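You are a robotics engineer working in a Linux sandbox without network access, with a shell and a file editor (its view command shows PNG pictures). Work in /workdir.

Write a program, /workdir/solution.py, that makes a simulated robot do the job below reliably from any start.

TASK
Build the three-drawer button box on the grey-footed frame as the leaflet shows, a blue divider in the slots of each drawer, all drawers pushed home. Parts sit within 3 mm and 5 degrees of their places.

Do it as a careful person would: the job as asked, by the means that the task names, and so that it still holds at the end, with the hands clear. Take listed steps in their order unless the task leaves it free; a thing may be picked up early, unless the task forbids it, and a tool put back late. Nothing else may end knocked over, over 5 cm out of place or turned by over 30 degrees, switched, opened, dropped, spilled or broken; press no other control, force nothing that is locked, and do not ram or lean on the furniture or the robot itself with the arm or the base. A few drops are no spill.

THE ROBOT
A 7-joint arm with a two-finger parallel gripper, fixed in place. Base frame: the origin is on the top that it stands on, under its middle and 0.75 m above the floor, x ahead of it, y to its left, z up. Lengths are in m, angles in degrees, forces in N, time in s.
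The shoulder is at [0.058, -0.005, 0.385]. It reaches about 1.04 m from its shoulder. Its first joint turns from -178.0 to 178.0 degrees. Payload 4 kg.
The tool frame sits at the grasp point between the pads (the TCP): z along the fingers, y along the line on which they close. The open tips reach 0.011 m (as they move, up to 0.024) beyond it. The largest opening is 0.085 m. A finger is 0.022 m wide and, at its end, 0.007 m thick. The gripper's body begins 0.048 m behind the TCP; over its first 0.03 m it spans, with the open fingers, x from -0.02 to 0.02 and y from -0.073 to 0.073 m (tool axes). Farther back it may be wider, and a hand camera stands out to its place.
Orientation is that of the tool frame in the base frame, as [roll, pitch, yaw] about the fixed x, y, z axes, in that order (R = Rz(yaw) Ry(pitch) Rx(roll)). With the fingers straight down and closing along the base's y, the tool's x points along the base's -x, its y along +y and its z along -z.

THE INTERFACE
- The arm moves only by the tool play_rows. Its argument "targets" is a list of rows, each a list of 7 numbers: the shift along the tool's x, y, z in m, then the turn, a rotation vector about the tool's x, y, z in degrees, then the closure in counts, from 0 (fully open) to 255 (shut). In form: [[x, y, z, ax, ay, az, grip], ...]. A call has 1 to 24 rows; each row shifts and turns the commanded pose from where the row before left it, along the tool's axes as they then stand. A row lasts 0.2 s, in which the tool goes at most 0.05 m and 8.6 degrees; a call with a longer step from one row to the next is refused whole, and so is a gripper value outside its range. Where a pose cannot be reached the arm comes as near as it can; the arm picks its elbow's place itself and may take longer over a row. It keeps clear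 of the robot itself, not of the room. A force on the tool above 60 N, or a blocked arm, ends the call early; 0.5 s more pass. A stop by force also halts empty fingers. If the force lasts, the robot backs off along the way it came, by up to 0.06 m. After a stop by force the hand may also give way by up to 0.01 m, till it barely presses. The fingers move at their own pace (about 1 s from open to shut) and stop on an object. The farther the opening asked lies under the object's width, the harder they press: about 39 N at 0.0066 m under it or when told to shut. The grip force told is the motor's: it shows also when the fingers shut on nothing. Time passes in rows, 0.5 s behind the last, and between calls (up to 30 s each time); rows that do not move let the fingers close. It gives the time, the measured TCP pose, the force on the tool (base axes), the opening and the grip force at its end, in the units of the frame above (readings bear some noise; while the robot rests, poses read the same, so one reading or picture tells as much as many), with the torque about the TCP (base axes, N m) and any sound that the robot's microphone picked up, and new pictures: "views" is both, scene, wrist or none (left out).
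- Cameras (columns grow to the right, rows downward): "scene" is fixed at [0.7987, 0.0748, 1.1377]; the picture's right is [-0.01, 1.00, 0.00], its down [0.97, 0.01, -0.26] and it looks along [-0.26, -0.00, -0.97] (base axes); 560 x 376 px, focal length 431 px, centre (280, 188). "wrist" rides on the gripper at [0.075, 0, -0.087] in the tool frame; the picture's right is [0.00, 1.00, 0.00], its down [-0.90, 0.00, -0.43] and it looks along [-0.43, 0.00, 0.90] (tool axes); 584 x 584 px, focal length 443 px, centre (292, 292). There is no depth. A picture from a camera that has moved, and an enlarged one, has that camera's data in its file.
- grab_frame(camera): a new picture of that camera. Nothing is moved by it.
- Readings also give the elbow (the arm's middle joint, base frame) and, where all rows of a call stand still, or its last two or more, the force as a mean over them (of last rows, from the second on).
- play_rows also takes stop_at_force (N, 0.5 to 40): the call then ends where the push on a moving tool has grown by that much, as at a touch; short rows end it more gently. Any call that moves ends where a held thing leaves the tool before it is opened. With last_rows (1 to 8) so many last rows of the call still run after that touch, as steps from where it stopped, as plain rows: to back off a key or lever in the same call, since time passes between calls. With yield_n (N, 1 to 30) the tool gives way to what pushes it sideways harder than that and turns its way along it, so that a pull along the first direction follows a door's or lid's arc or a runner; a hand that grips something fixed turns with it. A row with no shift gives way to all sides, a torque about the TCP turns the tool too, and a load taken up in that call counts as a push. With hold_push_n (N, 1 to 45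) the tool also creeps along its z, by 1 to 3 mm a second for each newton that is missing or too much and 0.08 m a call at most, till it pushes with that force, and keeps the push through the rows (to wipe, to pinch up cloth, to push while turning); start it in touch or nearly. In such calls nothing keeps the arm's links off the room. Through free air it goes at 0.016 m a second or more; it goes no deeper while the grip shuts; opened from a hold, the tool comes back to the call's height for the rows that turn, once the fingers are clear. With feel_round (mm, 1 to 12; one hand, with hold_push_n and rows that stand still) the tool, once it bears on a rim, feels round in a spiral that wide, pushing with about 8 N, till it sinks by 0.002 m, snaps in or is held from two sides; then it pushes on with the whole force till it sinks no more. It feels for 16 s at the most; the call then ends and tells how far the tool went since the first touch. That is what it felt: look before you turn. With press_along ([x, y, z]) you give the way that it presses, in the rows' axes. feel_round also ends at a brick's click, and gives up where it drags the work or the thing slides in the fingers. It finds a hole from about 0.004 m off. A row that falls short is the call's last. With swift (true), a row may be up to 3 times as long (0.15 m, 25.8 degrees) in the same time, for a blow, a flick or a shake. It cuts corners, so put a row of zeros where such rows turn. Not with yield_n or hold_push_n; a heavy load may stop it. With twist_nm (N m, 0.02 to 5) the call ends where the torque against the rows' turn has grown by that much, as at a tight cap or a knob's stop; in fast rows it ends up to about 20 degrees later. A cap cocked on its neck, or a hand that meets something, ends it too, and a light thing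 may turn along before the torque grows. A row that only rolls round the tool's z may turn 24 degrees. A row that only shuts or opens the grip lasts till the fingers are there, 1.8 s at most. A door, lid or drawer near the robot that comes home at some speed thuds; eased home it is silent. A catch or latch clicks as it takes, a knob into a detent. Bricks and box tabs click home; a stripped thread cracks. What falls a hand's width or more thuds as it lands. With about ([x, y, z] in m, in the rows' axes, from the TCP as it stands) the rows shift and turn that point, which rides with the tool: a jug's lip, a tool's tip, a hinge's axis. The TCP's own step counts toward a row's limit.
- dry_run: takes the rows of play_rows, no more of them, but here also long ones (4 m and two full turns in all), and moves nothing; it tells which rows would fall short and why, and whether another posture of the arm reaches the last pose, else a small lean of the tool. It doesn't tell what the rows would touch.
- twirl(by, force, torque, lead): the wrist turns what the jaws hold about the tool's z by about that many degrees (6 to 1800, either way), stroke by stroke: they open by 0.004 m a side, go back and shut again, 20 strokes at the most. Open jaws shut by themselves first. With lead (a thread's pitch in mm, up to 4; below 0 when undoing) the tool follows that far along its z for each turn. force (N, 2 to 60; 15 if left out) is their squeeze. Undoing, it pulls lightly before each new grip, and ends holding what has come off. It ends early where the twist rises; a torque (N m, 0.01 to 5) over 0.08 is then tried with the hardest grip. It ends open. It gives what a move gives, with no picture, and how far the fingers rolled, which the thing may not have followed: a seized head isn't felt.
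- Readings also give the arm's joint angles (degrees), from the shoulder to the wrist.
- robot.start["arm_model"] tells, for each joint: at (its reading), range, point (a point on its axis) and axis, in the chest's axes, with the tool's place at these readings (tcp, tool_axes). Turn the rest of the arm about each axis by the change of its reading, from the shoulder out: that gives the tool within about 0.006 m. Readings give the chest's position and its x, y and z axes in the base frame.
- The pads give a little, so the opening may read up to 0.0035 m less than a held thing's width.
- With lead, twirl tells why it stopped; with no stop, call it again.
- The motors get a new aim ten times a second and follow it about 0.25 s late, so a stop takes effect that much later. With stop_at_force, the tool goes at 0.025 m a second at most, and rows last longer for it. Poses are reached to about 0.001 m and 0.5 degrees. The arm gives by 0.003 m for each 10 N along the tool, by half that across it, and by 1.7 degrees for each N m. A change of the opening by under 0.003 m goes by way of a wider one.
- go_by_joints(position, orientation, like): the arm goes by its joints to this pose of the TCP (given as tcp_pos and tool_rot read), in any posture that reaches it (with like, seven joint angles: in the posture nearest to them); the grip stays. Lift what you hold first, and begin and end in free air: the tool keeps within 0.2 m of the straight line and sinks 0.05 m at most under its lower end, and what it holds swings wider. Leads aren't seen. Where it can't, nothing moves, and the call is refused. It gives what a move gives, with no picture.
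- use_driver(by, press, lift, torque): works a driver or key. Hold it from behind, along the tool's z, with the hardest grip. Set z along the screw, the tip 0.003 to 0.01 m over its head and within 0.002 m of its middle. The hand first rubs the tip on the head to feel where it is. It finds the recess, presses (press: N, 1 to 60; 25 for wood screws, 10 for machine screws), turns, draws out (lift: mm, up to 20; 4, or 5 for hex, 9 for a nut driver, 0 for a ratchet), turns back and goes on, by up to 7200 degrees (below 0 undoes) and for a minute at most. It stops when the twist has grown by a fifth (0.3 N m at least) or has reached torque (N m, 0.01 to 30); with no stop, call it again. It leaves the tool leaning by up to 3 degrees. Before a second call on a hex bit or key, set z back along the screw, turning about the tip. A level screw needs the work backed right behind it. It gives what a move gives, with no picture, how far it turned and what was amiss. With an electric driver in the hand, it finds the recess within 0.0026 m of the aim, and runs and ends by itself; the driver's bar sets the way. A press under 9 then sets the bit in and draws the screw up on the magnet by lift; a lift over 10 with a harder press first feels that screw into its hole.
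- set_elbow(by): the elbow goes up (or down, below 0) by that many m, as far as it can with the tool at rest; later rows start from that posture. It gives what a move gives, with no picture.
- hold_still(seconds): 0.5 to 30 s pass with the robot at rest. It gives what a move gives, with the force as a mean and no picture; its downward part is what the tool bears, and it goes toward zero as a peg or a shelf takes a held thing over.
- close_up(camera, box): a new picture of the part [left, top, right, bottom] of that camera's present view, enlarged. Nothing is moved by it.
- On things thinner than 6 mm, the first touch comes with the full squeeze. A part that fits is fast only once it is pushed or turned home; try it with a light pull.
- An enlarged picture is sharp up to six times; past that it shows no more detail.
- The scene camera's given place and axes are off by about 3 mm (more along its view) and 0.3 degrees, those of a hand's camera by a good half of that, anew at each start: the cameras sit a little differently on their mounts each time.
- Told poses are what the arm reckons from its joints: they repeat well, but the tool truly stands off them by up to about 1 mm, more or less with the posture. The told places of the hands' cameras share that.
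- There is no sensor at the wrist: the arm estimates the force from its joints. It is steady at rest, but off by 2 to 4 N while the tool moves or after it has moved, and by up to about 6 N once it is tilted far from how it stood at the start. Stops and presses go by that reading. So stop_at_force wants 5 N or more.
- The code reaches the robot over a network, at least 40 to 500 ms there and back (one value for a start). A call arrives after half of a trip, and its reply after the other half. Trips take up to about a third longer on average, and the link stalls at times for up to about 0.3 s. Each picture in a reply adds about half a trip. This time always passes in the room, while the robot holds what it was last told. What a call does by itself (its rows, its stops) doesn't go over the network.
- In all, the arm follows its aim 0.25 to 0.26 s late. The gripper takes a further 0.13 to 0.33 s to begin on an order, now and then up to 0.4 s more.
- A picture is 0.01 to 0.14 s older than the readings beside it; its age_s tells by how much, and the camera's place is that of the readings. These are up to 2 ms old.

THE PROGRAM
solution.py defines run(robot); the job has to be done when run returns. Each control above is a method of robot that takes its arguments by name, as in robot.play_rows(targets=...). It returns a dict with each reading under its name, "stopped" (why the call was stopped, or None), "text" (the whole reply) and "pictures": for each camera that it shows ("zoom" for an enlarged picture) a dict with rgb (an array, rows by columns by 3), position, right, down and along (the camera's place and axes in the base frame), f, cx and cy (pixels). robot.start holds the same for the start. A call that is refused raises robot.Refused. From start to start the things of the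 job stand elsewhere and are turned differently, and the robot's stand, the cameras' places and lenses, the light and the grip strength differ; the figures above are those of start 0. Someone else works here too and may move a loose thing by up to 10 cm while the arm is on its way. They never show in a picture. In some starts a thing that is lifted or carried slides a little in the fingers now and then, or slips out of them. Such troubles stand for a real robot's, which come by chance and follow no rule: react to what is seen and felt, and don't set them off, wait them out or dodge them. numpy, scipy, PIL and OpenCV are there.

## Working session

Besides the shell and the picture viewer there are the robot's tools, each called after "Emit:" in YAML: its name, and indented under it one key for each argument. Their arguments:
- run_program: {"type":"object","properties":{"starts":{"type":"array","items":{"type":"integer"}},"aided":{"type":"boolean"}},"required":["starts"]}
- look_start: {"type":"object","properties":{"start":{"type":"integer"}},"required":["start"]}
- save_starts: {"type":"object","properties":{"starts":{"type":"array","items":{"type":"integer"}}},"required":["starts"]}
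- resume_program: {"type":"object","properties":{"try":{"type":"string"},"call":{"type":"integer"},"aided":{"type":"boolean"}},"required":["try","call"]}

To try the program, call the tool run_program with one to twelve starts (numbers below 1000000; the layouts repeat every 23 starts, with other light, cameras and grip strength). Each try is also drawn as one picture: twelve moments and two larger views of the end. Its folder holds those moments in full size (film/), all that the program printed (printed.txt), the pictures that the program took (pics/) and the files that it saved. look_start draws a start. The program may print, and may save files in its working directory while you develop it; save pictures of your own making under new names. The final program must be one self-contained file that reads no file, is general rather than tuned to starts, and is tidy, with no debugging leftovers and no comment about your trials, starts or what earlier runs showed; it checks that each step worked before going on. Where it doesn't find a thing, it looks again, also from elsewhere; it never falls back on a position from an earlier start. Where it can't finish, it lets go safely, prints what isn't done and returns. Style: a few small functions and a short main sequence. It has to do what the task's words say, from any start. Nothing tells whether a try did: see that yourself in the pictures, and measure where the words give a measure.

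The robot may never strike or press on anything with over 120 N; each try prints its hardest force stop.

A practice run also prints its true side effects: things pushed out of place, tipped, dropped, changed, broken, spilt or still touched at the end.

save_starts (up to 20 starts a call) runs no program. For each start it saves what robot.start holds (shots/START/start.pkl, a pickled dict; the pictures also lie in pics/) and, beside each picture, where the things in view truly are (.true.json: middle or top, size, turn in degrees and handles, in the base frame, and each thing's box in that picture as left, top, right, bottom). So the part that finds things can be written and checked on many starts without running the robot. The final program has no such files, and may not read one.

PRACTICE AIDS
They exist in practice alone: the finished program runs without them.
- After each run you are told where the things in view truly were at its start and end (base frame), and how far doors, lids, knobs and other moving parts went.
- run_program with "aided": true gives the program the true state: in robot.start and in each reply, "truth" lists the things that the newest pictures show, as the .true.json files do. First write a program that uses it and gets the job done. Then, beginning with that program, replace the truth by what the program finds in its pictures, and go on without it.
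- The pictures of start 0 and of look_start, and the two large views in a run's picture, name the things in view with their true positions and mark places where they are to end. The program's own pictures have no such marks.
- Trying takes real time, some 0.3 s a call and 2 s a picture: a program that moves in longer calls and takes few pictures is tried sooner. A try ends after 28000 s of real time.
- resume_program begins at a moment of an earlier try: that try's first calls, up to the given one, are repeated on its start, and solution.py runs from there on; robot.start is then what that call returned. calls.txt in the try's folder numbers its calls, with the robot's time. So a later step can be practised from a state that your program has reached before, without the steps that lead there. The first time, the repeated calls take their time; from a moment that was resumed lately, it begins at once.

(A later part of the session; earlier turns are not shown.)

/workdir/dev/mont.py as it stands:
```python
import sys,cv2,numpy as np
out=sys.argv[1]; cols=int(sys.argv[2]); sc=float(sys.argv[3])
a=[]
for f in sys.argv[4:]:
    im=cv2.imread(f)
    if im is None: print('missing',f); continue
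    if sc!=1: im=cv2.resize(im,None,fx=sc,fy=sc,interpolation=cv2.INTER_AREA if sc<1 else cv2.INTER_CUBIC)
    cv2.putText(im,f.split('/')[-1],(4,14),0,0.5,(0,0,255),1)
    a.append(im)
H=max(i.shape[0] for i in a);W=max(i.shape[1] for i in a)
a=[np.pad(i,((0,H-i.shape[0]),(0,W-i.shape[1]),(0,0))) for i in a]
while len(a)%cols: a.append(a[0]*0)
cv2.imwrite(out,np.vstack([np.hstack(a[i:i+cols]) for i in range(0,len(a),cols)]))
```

Emit:
resume_program:
  try: "018_start5"
  call: 125

```text
start 5: the program ran to its end; ended at 358 s after 48 calls; force stops 0; side effects: none; picture: runs/025_start5/film.png
truly, at the start (base frame, m): grey-footed drawer frame middle [0.36, 0.121, 0.033], turned 37.0 degrees; white drawer frame middle [0.221, -0.052, 0.029], turned 43.0 degrees; white drawer frame middle [0.373, -0.113, 0.029], turned 137.0 degrees; white top tray middle [0.266, -0.25, 0.013], turned 126.0 degrees; frosted drawer middle [0.512, 0.248, 0.022], turned -98.0 degrees; blue divider middle [0.606, 0.32, 0.025], turned 45.0 degrees; frosted drawer middle [0.548, -0.028, 0.022], turned -33.0 degrees; blue divider middle [0.634, 0.349, 0.025], turned 45.0 degrees; frosted drawer middle [0.814, 0.335, 0.022], turned 135.0 degrees; blue divider middle [0.662, 0.377, 0.025], turned 45.0 degrees
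truly, at the end (base frame, m): grey-footed drawer frame middle [0.36, 0.123, 0.033], turned 37.0 degrees; white drawer frame middle [0.221, -0.052, 0.029], turned 43.0 degrees; white drawer frame middle [0.361, 0.122, 0.087], turned 37.0 degrees; white top tray middle [0.266, -0.25, 0.013], turned 126.0 degrees; frosted drawer middle [0.367, 0.114, 0.084], turned 37.0 degrees; frosted drawer middle [0.367, 0.113, 0.034], turned 37.0 degrees; blue divider middle [0.642, 0.357, 0.02], turned -133.0 degrees; frosted drawer middle [0.814, 0.335, 0.022], turned 135.0 degrees; blue divider middle [0.362, 0.122, 0.084], turned -143.0 degrees; leaflet middle [0.311, 0.396, 0.133], turned 36.0 degrees
214.6 -48.1   6.6] yaw 42.75 tilt -0.33,0.33
[ 286.9 c16]    v11 identify frame share 0.92 surplus 188 blue 0.00 n 446 [214.6 -48.1   6.6] yaw 42.75 tilt -0.33,0.33
[ 286.9 c16] park (0, 25)
[ 302.7 c19]    v12 find_leaflet leaflet share 0.96 n 94 d [9.2 6.9 3.3] [0.0, -0.43, 0.77] [362.7 329.3  -0.6] yaw 35.88 tilt -0.01,-28.64
[ 302.7 c19] fetch divider [661.9 378.5   6. ] yaw 44.96 tilt 0.00,0.00 at [ 0.   3.6 50. ] down [ 0.2 -0.2 -1. ] roll 0 w 3 cost 5.8 joints [ -7.3 -11.    0.6 113.5  -0.5  52.4   1.4]
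[ 315.5 c24]    v13 sight divider share 0.99 n 172 d [-0.2 -0.5 -1.7] [-0.11, 0.04, -0.06] [662.1 378.    4.3] yaw 44.90 tilt -0.04,-0.11
[ 315.5 c24]    fetch error divider 1.9 [-0.2 -0.5 -1.7] [-0.1  0.  -0.1]
[ 320.1 c26]    ease 36 left [-0.7 -0.  -0.5] [ 0.   0.4 -0. ] F [-2.1, -2.7, -0.3]
[ 322.9 c28] insert divider pull 0 misses 0 w 2.7 joints [ 35.6  75.8 -12.3  36.8  29.4  68.6  85.2]
[ 335.4 c34]    v14 in_hand divider share 0.95 n 151 d [-0.4  0.1 -0.5] [-0.03, 1.04, 0.01] SLID [135.5   nan 210. ]
[ 335.4 c34]    v14 sight frame share 0.91 n 187 d [ 0.3 -0.2 -0.8] [-0.01, 0.02, -0.04] [361.1 122.1  57.2] yaw 37.21 tilt -0.02,-0.01
[ 335.4 c34]    v14 refresh drawer share 0.98 n 266 d [ 0.5 -0.3 -0.3] [0.04, -0.01, 0.03] [362.3 121.4  60.9] yaw 37.24 tilt -0.01,0.02
[ 335.4 c34]    v14 refresh frame share 0.94 n 84 d [ 2.3 -6.6 -1. ] [0.02, 0.12, -0.02] [220.7 -51.4  -1. ] yaw 42.72 tilt -0.12,0.02
[ 339.5 c37]    v15 in_hand divider share 0.92 n 151 d [-0.  0.  0.] [0.03, -0.0, -0.02]  [135.5   nan 210. ]
[ 339.5 c37]    v15 refresh drawer share 0.86 n 356 d [-0.2  0.3 -0. ] [0.03, 0.01, -0.03] [362.  121.5  60.8] yaw 37.21 tilt -0.03,0.05
[ 349.8 c42]    ease 47 left [-0.1 -0.1 -1.6] [-0.  -0.5  0.1] F [-0.6, -4.6, 3.3]
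[ 350.7 c43]    v16 in_hand divider share 0.98 n 106 d [ 0. -0.  0.] [-0.14, -0.0, 0.07]  [208.5   nan 295. ]
[ 350.7 c43]    insert error divider 1.2 [-0.1 -0.3  0.5] [ 0.5 -0.1  0.1]
[ 350.7 c43] let_go [361.8 121.8  64.4] yaw -142.73 tilt 0.15,0.42 joints [ 12.3  39.    5.8 123.7 -36.1  30.7 -26.8] ideal [  9.   39.2   0.  123.    0.   25.5 -61.7]
[ 356.6 c47]    v17 sight divider share 0.98 n 113 d [-0.9 -0.8 -2.4] [-0.01, -0.05, -0.18] [362.1 122.9  62. ] yaw -142.91 tilt 0.20,0.42
[ 356.6 c47]    v17 refresh drawer share 0.85 n 347 d [0.2 0.1 0.4] [0.0, -0.03, -0.07] [362.1 121.7  61.2] yaw 37.15 tilt 0.01,0.05
[ 356.6 c47]    check error divider 0.8 [-0.2 -0.8 -0.1] [-0.   0.   0.1]
[ 358.4 c48] END real 292 done 5
```

```bash
cd /workdir && echo '{"run":"018_start5","done":4,"base":[360.8,122.1,37.25],"rack":[634,349,45],"until":8}' > dev/resume.json; head -30 runs/025_start5/printed.txt | cut -c1-200; tail -3 runs/025_start5/calls.txt
```

```text
[   0.0 c0] recover put_back False w 0.0
[ 262.2 c2] attempt 4 divider
[ 262.2 c2] survey {'divider': 2, 'frame': 1, 'drawer': 1, 'tray': 1}
[ 265.8 c4]    elbow [21.4, 42.3, -20.2, 61.3, 15.5, 78.3, 93.0]
[ 267.8 c7]    v2 identify drawer share 0.84 surplus 163 blue 0.00 n 429 [808.3 330.5  -1.6] yaw 134.71 tilt -0.01,-0.16
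[ 267.8 c8]    v3 identify 4 share 0.49 surplus 9 blue 0.00 n 127 [685.7 -10.6   8. ] yaw -144.06 tilt -0.01,-0.00
[ 267.8 c9]    v4 identify drawer share 0.93 surplus 15 blue 0.00 n 30 [866.8 132.9  -0. ] yaw -42.12 tilt -0.00,-0.03
[ 267.8 c10]    v5 identify tray share 0.50 surplus 1 blue 0.00 n 62 [ 604.2 -147.6    0. ] yaw -134.97 tilt -0.01,-0.01
[ 267.8 c11]    v6 identify 4 share 0.00 surplus -32 blue 0.00 n 80 [907.1 235.9   8. ] yaw 46.68 tilt -0.00,0.00
[ 267.8 c12]    v7 identify tray share 0.29 surplus -69 blue 0.32 n 413 [628.6 338.2  -1.6] yaw 135.05 tilt 0.12,-0.08
[ 267.8 c13]    v8 identify divider share 0.76 surplus 65 blue 0.73 n 217 [661.9 378.5   5.6] yaw 44.96 tilt 0.04,-0.02
[ 267.8 c13]    v8 fallen divider share 0.93 surplus 105 blue 0.97 mid [641.2 359.1  19.6] low 18.1 up [-1.0, -0.0, -0.0]
[ 267.8 c13]    v8 identify divider share 0.74 surplus 62 blue 0.73 n 217 [661.9 378.5   5.6] yaw 44.96 tilt 0.09,-0.03
[ 267.8 c13]    v8 fallen divider share 0.87 surplus 48 blue 0.81 mid [655.5 367.2 -12.2] low -24.2 up [-0.95, 0.09, -0.3]
[ 286.9 c15]    v10 identify tray share 0.98 surplus 215 blue 0.00 n 412 [ 259.9 -246.     6.9] yaw 125.59 tilt 0.19,0.38
[ 286.9 c16]    v11 identify frame share 0.91 surplus 187 blue 0.00 n 446 [214.6 -48.1   6.6] yaw 42.75 tilt -0.33,0.33
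[ 286.9 c16]    v11 identify frame share 0.92 surplus 188 blue 0.00 n 446 [214.6 -48.1   6.6] yaw 42.75 tilt -0.33,0.33
[ 286.9 c16] park (0, 25)
[ 302.7 c19]    v12 find_leaflet leaflet share 0.96 n 94 d [9.2 6.9 3.3] [0.0, -0.43, 0.77] [362.7 329.3  -0.6] yaw 35.88 tilt -0.01,-28.64
[ 302.7 c19] fetch divider [661.9 378.5   6. ] yaw 44.96 tilt 0.00,0.00 at [ 0.   3.6 50. ] down [ 0.2 -0.2 -1. ] roll 0 w 3 cost 5.8 joints [ -7.3 -11.    0.6 113.5  -0.5  52.4   1.4]
[ 315.5 c24]    v13 sight divider share 0.99 n 172 d [-0.2 -0.5 -1.7] [-0.11, 0.04, -0.06] [662.1 378.    4.3] yaw 44.90 tilt -0.04,-0.11
[ 315.5 c24]    fetch error divider 1.9 [-0.2 -0.5 -1.7] [-0.1  0.  -0.1]
[ 320.1 c26]    ease 36 left [-0.7 -0.  -0.5] [ 0.   0.4 -0. ] F [-2.1, -2.7, -0.3]
[ 322.9 c28] insert divider pull 0 misses 0 w 2.7 joints [ 35.6  75.8 -12.3  36.8  29.4  68.6  85.2]
[ 335.4 c34]    v14 in_hand divider share 0.95 n 151 d [-0.4  0.1 -0.5] [-0.03, 1.04, 0.01] SLID [135.5   nan 210. ]
[ 335.4 c34]    v14 sight frame share 0.91 n 187 d [ 0.3 -0.2 -0.8] [-0.01, 0.02, -0.04] [361.1 122.1  57.2] yaw 37.21 tilt -0.02,-0.01
[ 335.4 c34]    v14 refresh drawer share 0.98 n 266 d [ 0.5 -0.3 -0.3] [0.04, -0.01, 0.03] [362.3 121.4  60.9] yaw 37.24 tilt -0.01,0.02
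[ 335.4 c34]    v14 refresh frame share 0.94 n 84 d [ 2.3 -6.6 -1. ] [0.02, 0.12, -0.02] [220.7 -51.4  -1. ] yaw 42.72 tilt -0.12,0.02
[ 339.5 c37]    v15 in_hand divider share 0.92 n 151 d [-0.  0.  0.] [0.03, -0.0, -0.02]  [135.5   nan 210. ]
[ 339.5 c37]    v15 refresh drawer share 0.86 n 356 d [-0.2  0.3 -0. ] [0.03, 0.01, -0.03] [362.  121.5  60.8] yaw 37.21 tilt -0.03,0.05
171 355.8 s play_rows
172 356.6 s play_rows
173 358.4 s play_rows
```

Emit:
resume_program:
  try: "018_start5"
  call: 125

```text
start 5: the program ran to its end; ended at 759 s after 286 calls; force stops 0; side effects: none; picture: runs/026_start5/film.png
truly, at the start (base frame, m): grey-footed drawer frame middle [0.36, 0.121, 0.033], turned 37.0 degrees; white drawer frame middle [0.221, -0.052, 0.029], turned 43.0 degrees; white drawer frame middle [0.373, -0.113, 0.029], turned 137.0 degrees; white top tray middle [0.266, -0.25, 0.013], turned 126.0 degrees; frosted drawer middle [0.512, 0.248, 0.022], turned -98.0 degrees; blue divider middle [0.606, 0.32, 0.025], turned 45.0 degrees; frosted drawer middle [0.548, -0.028, 0.022], turned -33.0 degrees; blue divider middle [0.634, 0.349, 0.025], turned 45.0 degrees; frosted drawer middle [0.814, 0.335, 0.022], turned 135.0 degrees; blue divider middle [0.662, 0.377, 0.025], turned 45.0 degrees
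truly, at the end (base frame, m): grey-footed drawer frame middle [0.36, 0.122, 0.033], turned 37.0 degrees; white drawer frame middle [0.221, -0.052, 0.029], turned 43.0 degrees; white drawer frame middle [0.361, 0.121, 0.087], turned 37.0 degrees; white top tray middle [0.266, -0.25, 0.013], turned 126.0 degrees; frosted drawer middle [0.375, 0.103, 0.084], turned 37.0 degrees; frosted drawer middle [0.367, 0.113, 0.034], turned 37.0 degrees; blue divider middle [0.355, 0.084, 0.088], turned -53.0 degrees; frosted drawer middle [0.814, 0.335, 0.022], turned 135.0 degrees; blue divider middle [0.442, 0.236, 0.002], turned 151.0 degrees; leaflet middle [0.311, 0.396, 0.133], turned 36.0 degrees
00 joints [ 24.   55.  -11.2  98.2  20.3  28.2  41.4] ideal [31.7 54.4  0.  97.6  0.  27.5 58.1]
[ 715.5 c262] attempt 4 divider
[ 715.5 c262] fetch divider [476. 252.   0.] yaw 0.00 tilt 0.00,0.00 at [ 0.  0. 41.] down [ 0. -0. -1.] roll 0 w 3 cost 1.1 joints [ 24.   55.  -11.2  98.2  20.3  28.2  41.4]
[ 722.1 c265]    v70 sight divider share 0.92 n 218 d [ 2.4 -0.9 -0.7] [0.0, 0.07, -0.22] [478.4 251.1  -0.7] yaw -0.22 tilt -0.07,0.00
[ 722.1 c265]    fetch error divider 2.9 [ 2.4 -0.9 -0.7] [ 0.   0.1 -0.2]
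[ 726.9 c267]    ease 36 left [ 0.6 -0.5 -0.2] [-0.   0.  -0.1] F [-3.9, -3.5, -1.2]
[ 729.7 c269] insert divider pull 0 misses 12 w 2.7 joints [ 22.8  53.1 -12.6  98.   19.7  30.8  42.6]
[ 733.4 c270]    STOP stopped in row 11: the held thing left the tool; the command [0.0, -3.8, -3.2] [0.443, 0.2128, 0.181] [24.2, 34.0, -6.5, 107.3, 5.7, 37.7, 13.0]
[ 733.4 c270]    TEXT ['heard: thud']
Step 5: stopped in row 11: the held thing left the tool; the commanded pose is now the measured one
[ 733.4 c270] recover put_back True w 0.0
[ 735.6 c272] attempt 4 divider
[ 735.6 c272] survey {'divider': 1}
[ 739.7 c276]    v72 identify divider share 0.00 surplus -inf blue 0.19 n 7 [336.7 145.4   6. ] yaw 162.03 tilt 0.00,0.00
[ 739.7 c276]    v72 fallen divider share 0.00 surplus -inf blue 0.14 mid [274.   92.   27.3] low 9.0 up [-0.95, 0.31, 0.01]
[ 739.7 c277]    v73 identify divider share 0.99 surplus 110 blue 0.77 n 204 [455.2 228.3   4.3] yaw -28.50 tilt 0.11,-0.02
[ 739.7 c277]    v73 fallen divider share 0.67 surplus -inf blue 0.15 mid [449.3 236.4  50.1] low 22.9 up [-0.52, -0.2, -0.83]
[ 739.7 c277] fetch divider [455.2 228.3   6. ] yaw -28.50 tilt -0.00,0.00 at [ 0.  0. 41.] down [ 0. -0. -1.] roll 0 w 3 cost 1.2 joints [22.5 21.7 -8.5 96.3  3.4 60.8 15.1]
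[ 748.6 c280]    v74 sight divider share 0.93 n 218 d [-0.  -0.4 -6.7] [0.02, 0.08, -0.1] [455.  228.   -0.7] yaw -28.61 tilt -0.08,0.02
[ 748.6 c280]    fetch error divider 6.8 [-0.  -0.4 -6.7] [ 0.   0.1 -0.1]
[ 753.3 c282]    ease 36 left [ 0.2 -0.4 -0.1] [ 0.1 -0.1 -0.2] F [0.0, -1.9, -1.0]
[ 756.2 c284] insert divider pull 0 misses 12 w 2.0 joints [ 24.4  50.6  -8.3 104.7  14.8  25.6  18.2]
[ 757.4 c285]    STOP stopped in row 2: the held thing left the tool; the commande [-1.0, 0.4, 0.0] [0.4561, 0.23, 0.0642] [24.4, 50.2, -8.4, 104.6, 14.9, 25.9, 18.1]
Step 5: stopped in row 2: the held thing left the tool; the commanded pose is now the measured one
Not done
[ 758.8 c286] END real 518 done 4
```

```bash
cd /workdir && sed -n 19,130p runs/026_start5/printed.txt | cut -c1-210
```

```text
[ 280.6 c15]    v11 identify divider share 0.46 surplus -34 blue 0.00 n 136 [660.1 389.5   6. ] yaw -135.36 tilt 0.00,-0.00
[ 280.6 c15]    v11 fallen divider share 0.58 surplus -inf blue 0.00 mid [665.6 420.3 -39.8] low -74.6 up [-0.29, 0.32, 0.9]
[ 280.6 c16]    v12 identify divider share 0.15 surplus -40 blue 0.00 n 110 [369.   53.7   6. ] yaw 101.15 tilt -0.00,0.00
[ 280.6 c16]    v12 fallen divider share 0.18 surplus -inf blue 0.06 mid [334.9  89.4  72.4] low 42.4 up [-0.81, -0.37, -0.45]
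[ 280.6 c16] park (0, 25)
[ 294.8 c19]    v13 find_leaflet leaflet share 0.96 n 94 d [9.2 6.9 3.3] [0.0, -0.43, 0.78] [362.7 329.3  -0.6] yaw 35.89 tilt -0.02,-28.64
[ 294.8 c20]    v14 identify divider share 0.45 surplus -35 blue 0.00 n 137 [660.2 389.4   6. ] yaw -135.36 tilt 0.00,-0.01
[ 294.8 c20]    v14 fallen divider share 0.58 surplus -inf blue 0.00 mid [666.7 419.6 -40.7] low -75.8 up [-0.29, 0.32, 0.9]
[ 294.8 c21]    v15 identify divider share 0.48 surplus -13 blue 0.00 n 58 [294.7  91.9   6. ] yaw -154.86 tilt -0.00,-0.00
[ 294.8 c21]    v15 fallen divider share 0.71 surplus -inf blue 0.00 mid [256.4 200.7 -36.8] low -84.2 up [-0.36, -0.62, 0.7]
[ 294.8 c22]    v16 identify divider share 0.31 surplus -63 blue 0.00 n 218 [145.5 247.1   6. ] yaw -133.51 tilt -0.03,-0.01
[ 294.8 c22]    v16 fallen divider share 0.59 surplus -inf blue 0.00 mid [220.3 245.2 -31.7] low -55.8 up [-0.4, 0.11, 0.91]
[ 300.6 c24]    v18 identify divider share 0.92 surplus -3 blue 0.00 n 26 [408.9 167.8   6. ] yaw 54.79 tilt 0.01,-0.01
[ 300.6 c24]    v18 fallen divider share 0.16 surplus -inf blue 0.11 mid [398.4 109.9  85.7] low 63.1 up [-0.24, -0.07, 0.97]
[ 300.6 c24] park (-50, 35)
[ 300.6 c25] REFUSED go_by_joints it found no way there; nothing moved
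[ 306.2 c27]    elbow [-22.7, -19.0, 23.8, 122.3, 19.3, 41.8, -19.3]
[ 307.0 c28]    v19 find_leaflet leaflet share 0.97 n 94 d [9.2 6.9 3.3] [0.0, -0.43, 0.77] [362.7 329.3  -0.6] yaw 35.88 tilt -0.02,-28.65
[ 307.0 c29]    v20 identify divider share 0.47 surplus -34 blue 0.00 n 137 [660.3 389.2   6. ] yaw -135.45 tilt -0.00,0.00
[ 307.0 c29]    v20 fallen divider share 0.56 surplus -inf blue 0.00 mid [667.5 418.9 -41.1] low -76.3 up [-0.29, 0.33, 0.9]
[ 307.0 c30]    v21 identify divider share 0.57 surplus -10 blue 0.00 n 58 [294.8  92.    6. ] yaw -154.93 tilt 0.00,0.00
[ 307.0 c30]    v21 fallen divider share 0.60 surplus -inf blue 0.00 mid [248.6 198.  -42.7] low -86.9 up [-0.36, -0.54, 0.76]
[ 307.0 c31]    v22 identify divider share 0.28 surplus -67 blue 0.00 n 212 [141.4 250.1   6. ] yaw 47.27 tilt 0.00,-0.00
[ 307.0 c31]    v22 fallen divider share 0.47 surplus -inf blue 0.00 mid [230.5 249.7 -30. ] low -50.9 up [-0.4, 0.05, 0.91]
[ 312.7 c32] park (50, 35)
[ 317.3 c34]    v24 find_leaflet leaflet share 0.97 n 94 d [9.2 6.9 3.3] [0.0, -0.43, 0.77] [362.7 329.3  -0.6] yaw 35.88 tilt -0.02,-28.64
[ 317.3 c35]    v25 identify divider share 0.46 surplus -34 blue 0.00 n 136 [660.2 389.3   6. ] yaw -135.44 tilt 0.00,-0.00
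[ 317.3 c35]    v25 fallen divider share 0.46 surplus -inf blue 0.00 mid [670.  416.9 -42.3] low -77.9 up [-0.29, 0.34, 0.9]
[ 317.3 c36]    v26 identify divider share 0.58 surplus -10 blue 0.00 n 59 [294.6  92.1   6. ] yaw 25.03 tilt 0.00,0.00
[ 317.3 c36]    v26 fallen divider share 0.61 surplus -inf blue 0.00 mid [270.1 188.2   5.8] low -18.0 up [-0.37, -0.11, 0.93]
[ 317.3 c37]    v27 identify divider share 0.25 surplus -69 blue 0.00 n 213 [142.4 249.4   6. ] yaw 47.09 tilt 0.01,-0.00
[ 317.3 c37]    v27 fallen divider share 0.65 surplus -inf blue 0.00 mid [224.3 247.1 -30.8] low -52.8 up [-0.4, -0.07, 0.91]
[ 322.8 c39]    v29 identify divider share 0.28 surplus -21 blue 0.51 n 111 [662.3 379.7   5.8] yaw -135.72 tilt -0.05,-0.04
[ 322.8 c39]    v29 fallen divider share 0.86 surplus 12 blue 0.72 mid [681.1 384.3   0. ] low -24.3 up [0.18, -0.1, 0.98]
[ 322.8 c39] fetch divider [658.4 383.2   6. ] yaw 45.05 tilt 0.00,0.00 at [ 0.   3.6 43. ] down [ 0.2 -0.2 -1. ] roll 0 w 3 cost 5.1 joints [ 41.8 -17.4  -0.5 122.6  -0.9  39.9   1.3]
[ 336.3 c44]    v30 sight divider share 0.99 n 171 d [-0.8 -6.4 -1.5] [-0.09, 0.04, -0.1] [662.3 378.1   4.5] yaw 44.95 tilt -0.04,-0.09
[ 336.3 c44]    fetch error divider 6.6 [-0.8 -6.4 -1.5] [-0.1  0.  -0.1]
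[ 340.7 c46]    ease 35 left [-0.3 -0.2 -0.6] [ 0.   0.1 -0.3] F [-1.1, -0.7, 0.5]
[ 343.3 c48] insert divider pull 0 misses 0 w 2.7 joints [43.2 75.9 15.8 37.3 -0.2 65.8 95.2]
[ 350.8 c51]    elbow [33.3, 48.8, 11.5, 74.9, -6.4, 69.5, 15.3]
[ 357.3 c55]    v31 in_hand divider share 0.96 n 133 d [-0.  0. -0.] [-0.07, -0.0, 0.04]  [147.5 498.5 229. ]
[ 357.3 c55]    v31 sight frame share 0.88 n 182 d [ 0.2 -0.3 -0.7] [0.14, 0.09, -0.03] [361.2 122.   57.3] yaw 37.22 tilt -0.09,0.14
[ 357.3 c55]    v31 refresh drawer share 0.71 n 276 d [ 0.3 -2.   0.5] [0.05, -0.0, 0.12] [363.3 119.8  61.7] yaw 37.34 tilt -0.08,0.20
[ 361.4 c58]    v32 in_hand divider share 0.68 n 195 d [ 8.2 -0.7  4.9] [-0.8, -2.13, 0.3] SLID [114.5   nan 172. ]
[ 361.4 c58]    v32 refresh drawer share 0.85 n 357 d [ 0.2  1.9 -0.7] [-0.02, -0.0, -0.19] [362.3 121.4  61. ] yaw 37.15 tilt -0.08,0.18
[ 368.9 c62]    STOP stopped in row 14: the force on the tool changed by as much  [-0.9, -3.6, 0.7] [0.359, 0.1249, 0.1468] [26.4, 33.2, 20.4, 126.3, -41.6, 35.2, -24.1]
[ 368.9 c62]    ease 49 left [  0.3  -0.8 -33.6] [-0.  -0.6  0. ] F [-0.9, -3.6, 0.7]
[ 369.7 c63]    v33 in_hand divider share 0.67 n 194 d [ 0.   0.7 -0. ] [0.72, 0.0, -0.77]  [ 87.5 487.5 213. ]
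[ 369.7 c63]    insert error divider 33.2 [-0.1 -1.2 32.6] [0.6 0.9 0.6]
Step 5: the divider did not go home
[ 369.7 c63] recover put_back False w 3.2
[ 371.6 c64] attempt 4 divider
[ 371.6 c64] insert divider pull 0 misses 1 w 3.2 joints [ 29.5  28.1  24.2 124.9 -35.8  40.8 -30. ]
[ 383.2 c70]    v34 in_hand divider share 0.60 n 215 d [-7.2  0.1 -7.1] [0.08, -23.72, 0.27] SLID [201.5   nan 210. ]
[ 383.2 c70]    v34 sight frame share 0.86 n 254 d [-0.3 -0.  -0.3] [-0.02, -0.14, -0.07] [360.9 121.8  56.9] yaw 37.15 tilt 0.05,0.13
[ 383.2 c70]    v34 refresh drawer share 0.88 n 264 d [-0.9 -1.8  0.1] [-0.11, 0.02, 0.0] [361.9 119.   61.1] yaw 37.15 tilt 0.03,0.01
[ 387.9 c73]    v35 in_hand divider share 0.77 n 154 d [10.2 -0.2  6.1] [-0.32, 6.03, 0.05] SLID [149.5 521.5 158. ]
[ 387.9 c73]    v35 refresh drawer share 0.70 n 174 d [1.2 1.4 0.1] [-0.0, 0.0, -0.96] [362.  120.8  61.2] yaw 36.19 tilt 0.03,0.01
[ 397.5 c77]    STOP stopped in row 24: the force on the tool changed by as much  [-0.8, -3.2, 0.1] [0.3647, 0.1168, 0.1197] [1.0, 37.6, -20.6, 126.9, 21.6, 20.6, 88.2]
[ 397.5 c77]    ease 47 left [ 0.3  0.1 -6.7] [ 0.  -0.6  0.4] F [-0.8, -3.2, 0.1]
[ 398.3 c78]    v36 in_hand divider share 0.81 n 105 d [ 1.9  0.2 -1.1] [0.17, -0.73, 0.17] SLID [150.5 522.5 257. ]
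[ 398.3 c78]    insert error divider 8.1 [-0.2  2.1  7.1] [-0.6  0.   0.3]
Step 5: the divider did not go home
[ 398.3 c78] recover put_back False w 2.7
[ 400.6 c79] attempt 4 divider
[ 400.6 c79] insert divider pull 0 misses 2 w 2.7 joints [ -4.3  29.3 -27.8 124.6  16.7  31.6  91.5]
[ 404.6 c82]    v37 in_hand divider share 0.93 n 140 d [-11.8   0.1 -13.5] [0.13, 23.02, -0.1] SLID [152.5 521.5 256. ]
[ 404.6 c82]    v37 sight frame share 0.93 n 259 d [ 0.3 -0.3  0.5] [0.0, 0.02, -0.13] [361.3 121.7  57.5] yaw 37.02 tilt 0.03,0.13
[ 404.6 c82]    v37 refresh drawer share 0.60 n 281 d [0.1 2.5 0. ] [-0.01, -0.0, -0.84] [360.5 123.   61.5] yaw 36.18 tilt 0.03,0.12
[ 409.2 c85]    v38 in_hand divider share 0.96 n 140 d [-0.  0. -0.] [-0.07, 0.0, 0.01]  [152.5 522.5 293. ]
[ 409.2 c85]    v38 refresh drawer share 0.52 n 242 d [-0.5  2.5 -0.3] [-0.02, -0.04, -1.01] [360.1 122.6  61.2] yaw 36.01 tilt 0.07,0.11
[ 414.4 c89]    STOP stopped in row 3: the force on the tool changed by as much a [-0.8, -3.8, 1.0] [0.3631, 0.1221, 0.1399] [46.2, 34.6, 4.7, 131.1, 51.5, 25.4, 35.8]
[ 414.4 c89]    ease 47 left [ -0.9  -0.4 -44.4] [-0.   4.9  0. ] F [-0.8, -3.8, 1.0]
[ 415.2 c90]    v39 in_hand divider share 0.91 n 140 d [-0. -0. -0.] [-0.07, 0.0, 0.07]  [152.5 522.5 256. ]
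[ 415.2 c90]    insert error divider 48.0 [ 1.7 -2.1 43.4] [-4.8 -0.1  0.1]
Step 5: the divider did not go home
[ 415.2 c90] recover put_back True w 2.7
[ 417.0 c91] set_down w 2.7
[ 431.7 c95]    ease 190 left [-0.6  0.9 -0. ] [0.1 0.  0.1] F [-1.5, -1.7, 5.8]
[ 431.7 c95] let_go [476. 252.   0.] yaw 0.00 tilt 0.00,0.00 joints [39.6 61.   0.2 85.7 18.6 46.3 36.2] ideal [39.9 61.4  0.  84.6  0.  45.5 50.2]
[ 433.3 c96] attempt 4 divider
[ 433.3 c96] fetch divider [476. 252.   0.] yaw 0.00 tilt 0.00,0.00 at [ 0.  0. 41.] down [ 0. -0. -1.] roll 0 w 3 cost 1.1 joints [39.5 61.   0.2 85.7 18.6 46.2 36.2]
[ 440.3 c99]    v40 sight divider share 0.93 n 218 d [ 0.5 -0.9 -0.9] [-0.01, 0.08, 0.01] [476.5 251.1  -0.9] yaw 0.01 tilt -0.08,-0.01
[ 440.3 c99]    fetch error divider 1.3 [ 0.5 -0.9 -0.9] [-0.   0.1  0. ]
[ 445.1 c101]    ease 36 left [-0.1  0.1  0.5] [ 0.1 -0.2 -0.1] F [0.1, -1.7, 0.1]
[ 448.1 c103] insert divider pull 0 misses 3 w 2.7 joints [25.9 52.5 -7.8 98.4 12.2 29.8 48.6]
[ 453.5 c106]    v41 in_hand divider share 0.85 n 174 d [0. 0. 0.] [0.1, 0.0, 0.03]  [162.5 548.5 191. ]
[ 453.5 c106]    v41 sight frame share 0.88 n 251 d [-0.2  0.  -0.3] [-0.02, -0.01, -0.06] [361.2 121.6  57.2] yaw 36.96 tilt 0.04,0.10
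[ 453.5 c106]    v41 refresh drawer share 0.59 n 275 d [0.1 2.8 0. ] [-0.01, -0.0, -0.86] [360.2 123.1  61.3] yaw 36.10 tilt 0.04,0.10
[ 457.4 c109]    v42 in_hand divider share 0.95 n 114 d [0. 0. 0.] [0.2, 0.0, -0.01]  [163.5 548.5 191. ]
[ 457.4 c109]    v42 refresh drawer share 0.63 n 235 d [-0.1 -1.1  0. ] [0.01, -0.02, -0.83] [362.4 119.9  61.3] yaw 36.12 tilt 0.06,0.11
[ 462.6 c113]    STOP stopped in row 4: the force on the tool changed by as much a [-1.9, -4.5, 1.4] [0.3608, 0.1206, 0.1489] [16.4, 30.2, -12.8, 129.8, 30.6, 22.3, 71.1]
[ 462.6 c113]    ease 47 left [ -0.    0.1 -45.2] [0.1 5.2 0.2] F [-1.9, -4.5, 1.4]
[ 463.5 c114]    v43 in_hand divider share 0.86 n 109 d [0. 0. 0.] [0.25, 0.0, -0.03]  [163.5 547.5 191. ]
[ 463.5 c114]    insert error divider 49.3 [-0.9 -3.  44.4] [-5.1  0.2  0.1]
Step 5: the divider did not go home
[ 463.5 c114] recover put_back False w 2.7
[ 465.2 c115] attempt 4 divider
[ 465.2 c115] insert divider pull 0 misses 4 w 2.7 joints [ 12.4  25.2 -18.  128.   26.   29.4  75.4]
[ 469.1 c118]    v44 in_hand divider share 0.99 n 113 d [0. 0. 0.] [-0.29, 0.0, 0.02]  [162.5 548.5 191. ]
[ 469.1 c118]    v44 sight frame share 0.97 n 240 d [-0.1 -0.2 -0. ] [-0.06, 0.06, 0.0] [361.2 121.4  57.2] yaw 36.96 tilt -0.02,0.04
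[ 469.1 c118]    v44 refresh drawer share 0.61 n 276 d [0.2 2.6 0. ] [0.0, -0.01, -0.93] [360.4 122.8  61.3] yaw 36.03 tilt -0.00,0.04
[ 473.0 c121]    v45 in_hand divider share 0.98 n 110 d [0. 0. 0.] [0.34, 0.0, 0.02]  [163.5 548.5 191. ]
[ 473.0 c121]    v45 refresh drawer share 0.62 n 233 d [0.2 2.9 0.1] [-0.01, -0.02, -0.8] [360.2 123.1  61.3] yaw 36.16 tilt 0.01,0.03
[ 478.3 c125]    STOP stopped in row 4: the force on the tool changed by as much a [-0.3, -1.3, 0.4] [0.3618, 0.1206, 0.1484] [15.9, 30.2, -13.0, 130.1, 31.4, 21.5, 70.7]
[ 478.3 c125]    ease 47 left [  0.1  -0.2 -44.7] [0.3 5.  0.3] F [-0.3, -1.3, 0.4]
[ 479.2 c126]    v46 in_hand divider share 0.95 n 110 d [-0. -0.  0.] [-0.14, -0.0, -0.02]  [163.5 546.5 193. ]
[ 479.2 c126]    insert error divider 48.8 [ 0.1 -3.5 44. ] [-5.  -0.5  0.2]
Step 5: the divider did not go home
[ 479.2 c126] recover put_back False w 2.7
[ 480.8 c127] attempt 4 divider
[ 480.8 c127] insert divider pull 0 misses 5 w 2.7 joints [ 13.1  26.9 -17.  128.6  28.   27.1  73.7]
```

```bash
cd /workdir && sed -n 1,19p runs/026_start5/printed.txt | cut -c1-210; cd runs/026_start5; python3 ../../dev/mont.py /tmp/m118.png 3 0.65 v031.jpg v032.jpg v033.jpg v034.jpg v035.jpg v036.jpg v037.jpg v038.jpg v041.jpg
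```

```text
[   0.0 c0] recover put_back False w 2.7
[ 264.1 c2] attempt 4 divider
[ 264.1 c2] survey {'divider': 2, 'frame': 1, 'drawer': 1, 'tray': 1}
[ 268.2 c6]    v2 identify frame share 0.96 surplus 122 blue 0.00 n 246 [220.5 -51.   -1.3] yaw 42.76 tilt -0.15,0.17
[ 268.2 c6]    v2 identify frame share 0.96 surplus 122 blue 0.00 n 246 [220.5 -51.   -1.4] yaw 42.77 tilt -0.10,0.15
[ 268.2 c7]    v3 identify tray share 0.98 surplus 90 blue 0.00 n 170 [ 265.4 -249.9   -2.6] yaw -54.44 tilt -0.08,-0.41
[ 268.2 c8]    v4 identify frame share 0.76 surplus 24 blue 0.00 n 76 [ 474.8 -218.5    0.1] yaw 30.26 tilt 0.49,-0.01
[ 268.2 c8]    v4 identify 4 share 0.49 surplus 10 blue 0.00 n 122 [ 466.1 -211.5    8. ] yaw 30.29 tilt 0.08,-0.00
[ 268.2 c9]    v5 identify frame share 0.00 surplus -7 blue 0.00 n 20 [664.  -72.8  -0. ] yaw 45.62 tilt -0.00,-0.00
[ 268.2 c9]    v5 identify 4 share 0.03 surplus -14 blue 0.00 n 37 [674.2 -67.6   8. ] yaw 22.14 tilt -0.00,0.00
[ 268.2 c10]    v6 identify drawer share 0.14 surplus -6 blue 0.00 n 22 [756.3 -28.2   0. ] yaw -45.06 tilt -0.00,-0.00
[ 268.2 c11]    v7 identify frame share 0.00 surplus -inf blue 0.00 n 0 [ 428. -316.    0.] yaw 0.00 tilt 0.00,0.00
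[ 268.2 c11]    v7 identify frame share 0.00 surplus -inf blue 0.00 n 0 [ 428. -316.    0.] yaw 0.00 tilt 0.00,0.00
[ 268.2 c12]    v8 identify divider share 0.18 surplus -53 blue 0.00 n 161 [489.8  -5.1   6. ] yaw 43.93 tilt -0.01,0.00
[ 268.2 c12]    v8 fallen divider share 0.00 surplus -inf blue 0.00 mid [490.6  43.9 116.7] low 92.8 up [-0.28, 0.1, 0.95]
[ 280.6 c14]    v10 identify drawer share 0.98 surplus 230 blue 0.00 n 447 [804.  333.4   5. ] yaw 134.67 tilt 0.44,-0.22
[ 280.6 c15]    v11 identify divider share 0.83 surplus 81 blue 0.51 n 217 [658.4 383.2   7.5] yaw 45.05 tilt 0.05,0.20
[ 280.6 c15]    v11 fallen divider share 0.46 surplus -inf blue 0.46 mid [661.  407.6 -36.2] low -59.4 up [-0.27, -0.08, 0.96]
[ 280.6 c15]    v11 identify divider share 0.46 surplus -34 blue 0.00 n 136 [660.1 389.5   6. ] yaw -135.36 tilt 0.00,-0.00
```

View /tmp/m118.png

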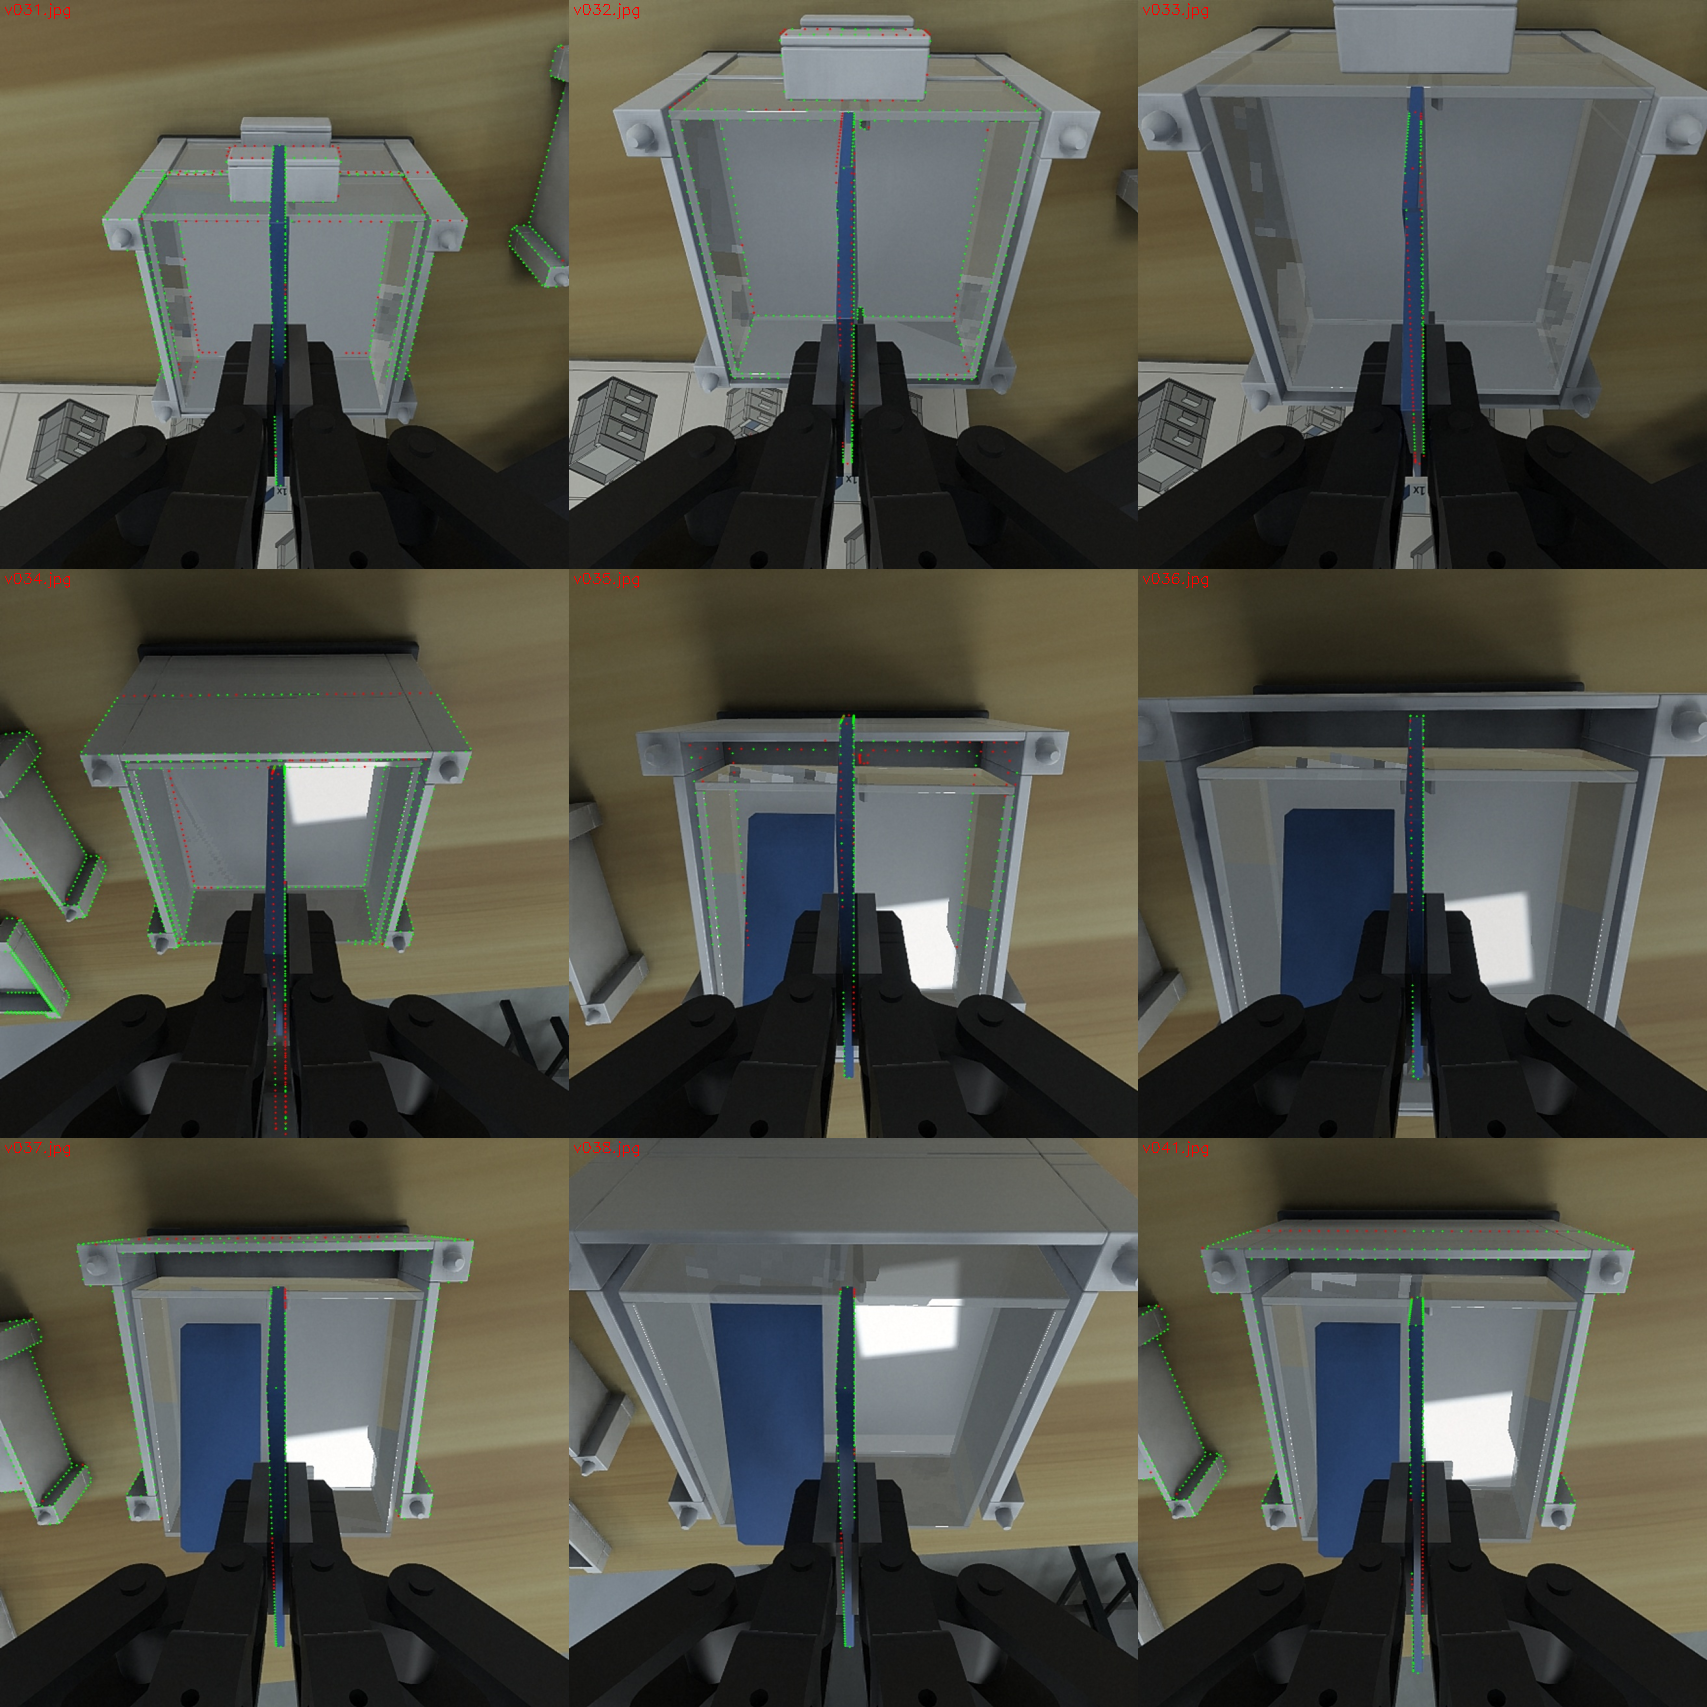

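```bash
cd /workdir && for d in runs/0*; do grep -n "STOP.*left the tool" $d/printed.txt | while IFS=: read n rest; do f=$(head -$n $d/printed.txt | grep "\] fetch " | tail -1 | cut -c1-70); i=$(head -$n $d/printed.txt | grep "\] insert \|\] set_down" | tail -1 | cut -c1-50); echo "$(basename $d) | $f | $i | $(echo $rest | sed 's/STOP stopped in//; s/the held thing left the tool; the comman[a-z]*//' | cut -c1-85)"; done; done
```

```text
014_start0 | [   9.9 c11] fetch drawer [708.7 159.1] at [-37.  -56.5  44. ] lean 0  | [  39.6 c18] insert drawer pull 30 dither (0, 0, 0 | [ 42.6 c19]  row 11:  [-1.5, 0.7, 0.0] [0.5016, 0.1291, 0.1361] [20.6, 41.3, 6.8, 103
014_start0 | [  98.5 c49] fetch divider [592.5 307.6] at [ 0.  0. 41.] lean 0 roll  | [ 116.2 c57] insert divider pull 0 dither (0, 0, 0 | [ 118.5 c58]  row 7:  [0.7, 0.7, -0.5] [0.5638, 0.2677, 0.1249] [16.5, 55.4, -23.2, 7
018_start13 | [ 122.5 c39] fetch drawer [596.2  89.7] at [ 37.  -56.5  44. ] lean 0  | [ 138.6 c47] insert drawer pull 30 misses 0 w 2.9  | [ 141.1 c48]  row 7:  [-1.7, 0.9, -0.8] [0.5206, 0.1364, 0.137] [9.4, 43.6, -10.4, 98
018_start13 | [ 335.1 c145] fetch divider [636.  347.2] at [ 0.  0. 41.] lean 0 roll | [ 353.3 c154] insert divider pull 0 misses 0 w 2.9 | [ 355.8 c155]  row 7:  [-1.8, 0.6, -0.4] [0.6033, 0.3222, 0.1864] [36.6, 55.7, 15.4, 
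018_start5 | [ 164.9 c81] fetch drawer [521.4 249.2] at [-37.  -56.5  44. ] lean 0  | [ 179.8 c89] insert drawer pull 30 misses 0 w 2.7  | [ 184.2 c90]  row 17:  [-0.7, -1.7, 0.2] [0.4015, 0.1961, 0.1958] [28.6, 29.3, 0.3, 1
018_start5 | [ 239.4 c116] fetch divider [630.  354.8] at [ 0.  0. 41.] lean 0 roll | [ 256.3 c124] insert divider pull 0 misses 0 w 2.7 | [ 259.1 c125]  row 9:  [-0.7, -2.4, -1.8] [0.5644, 0.2922, 0.1866] [14.2, 53.6, -34.3
020_start5 | [ 546.7 c249] fetch tray [ 266.3 -249.3   -0.7] yaw -54.35 tilt 0.00,0 | [ 559.0 c256] insert tray pull 0 misses 1 w 2.7 jo | [ 561.2 c257]  row 7:  [-1.6, -2.2, -0.3] [0.2208, -0.2802, 0.2186] [-50.1, 18.9, 13.
022_start9 | [   7.3 c12] fetch drawer [444.9 529.9   0. ] yaw -18.44 tilt -0.00,0. | [  43.5 c23] insert drawer pull 30 misses 0 w 2.7  | [ 46.1 c24]  row 8:  [-0.1, 0.9, 0.6] [0.3921, 0.4112, 0.1359] [45.8, 47.7, -7.0, 88.
023_start15 | [ 140.4 c73] fetch frame [516.  -43.6  -0.5] yaw 29.24 tilt -0.11,-0.0 | [ 158.6 c83] insert frame pull 0 misses 0 w 4.0 jo | [ 161.6 c84]  row 10:  [-0.3, -1.6, -1.9] [0.4303, -0.031, 0.1325] [0.7, 35.1, 7.6, 1
023_start15 | [ 588.2 c313] fetch tray [ 145.  -270.6   -0.5] yaw -92.35 tilt 0.13,- | [ 600.2 c321] insert tray pull 0 misses 1 w 2.6 jo | [ 602.4 c322]  row 7:  [0.3, -1.3, 0.5] [0.2022, -0.2717, 0.2201] [-29.8, 19.7, 40.8,
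024_start18 | [   9.6 c11] fetch drawer [430.9 496.6   0. ] yaw -12.57 tilt -0.00,0. | [  40.7 c21] insert drawer pull 15 misses 0 w 2.9  | [ 43.0 c22]  row 7:  [0.9, -1.1, -0.2] [0.3688, 0.4248, 0.1341] [52.7, 47.4, -1.7, 88
024_start18 | [ 392.8 c228] fetch drawer [406.3 676.9   0. ] yaw 107.39 tilt 0.00,0. | [ 417.6 c242] set_down w 2.9 | [ 425.8 c245]  row 13:  [1.4, -1.2, -0.9] [0.4536, 0.7058, 0.2411] [52.1, 65.0, 15.4,
026_start5 | [ 715.5 c262] fetch divider [476. 252.   0.] yaw 0.00 tilt 0.00,0.00 a | [ 729.7 c269] insert divider pull 0 misses 12 w 2. | [ 733.4 c270]  row 11:  [0.0, -3.8, -3.2] [0.443, 0.2128, 0.181] [24.2, 34.0, -6.5, 1
026_start5 | [ 739.7 c277] fetch divider [455.2 228.3   6. ] yaw -28.50 tilt -0.00, | [ 756.2 c284] insert divider pull 0 misses 12 w 2. | [ 757.4 c285]  row 2:  [-1.0, 0.4, 0.0] [0.4561, 0.23, 0.0642] [24.4, 50.2, -8.4, 104grep: runs/002_start1/printed.txt: No such file or directory
```

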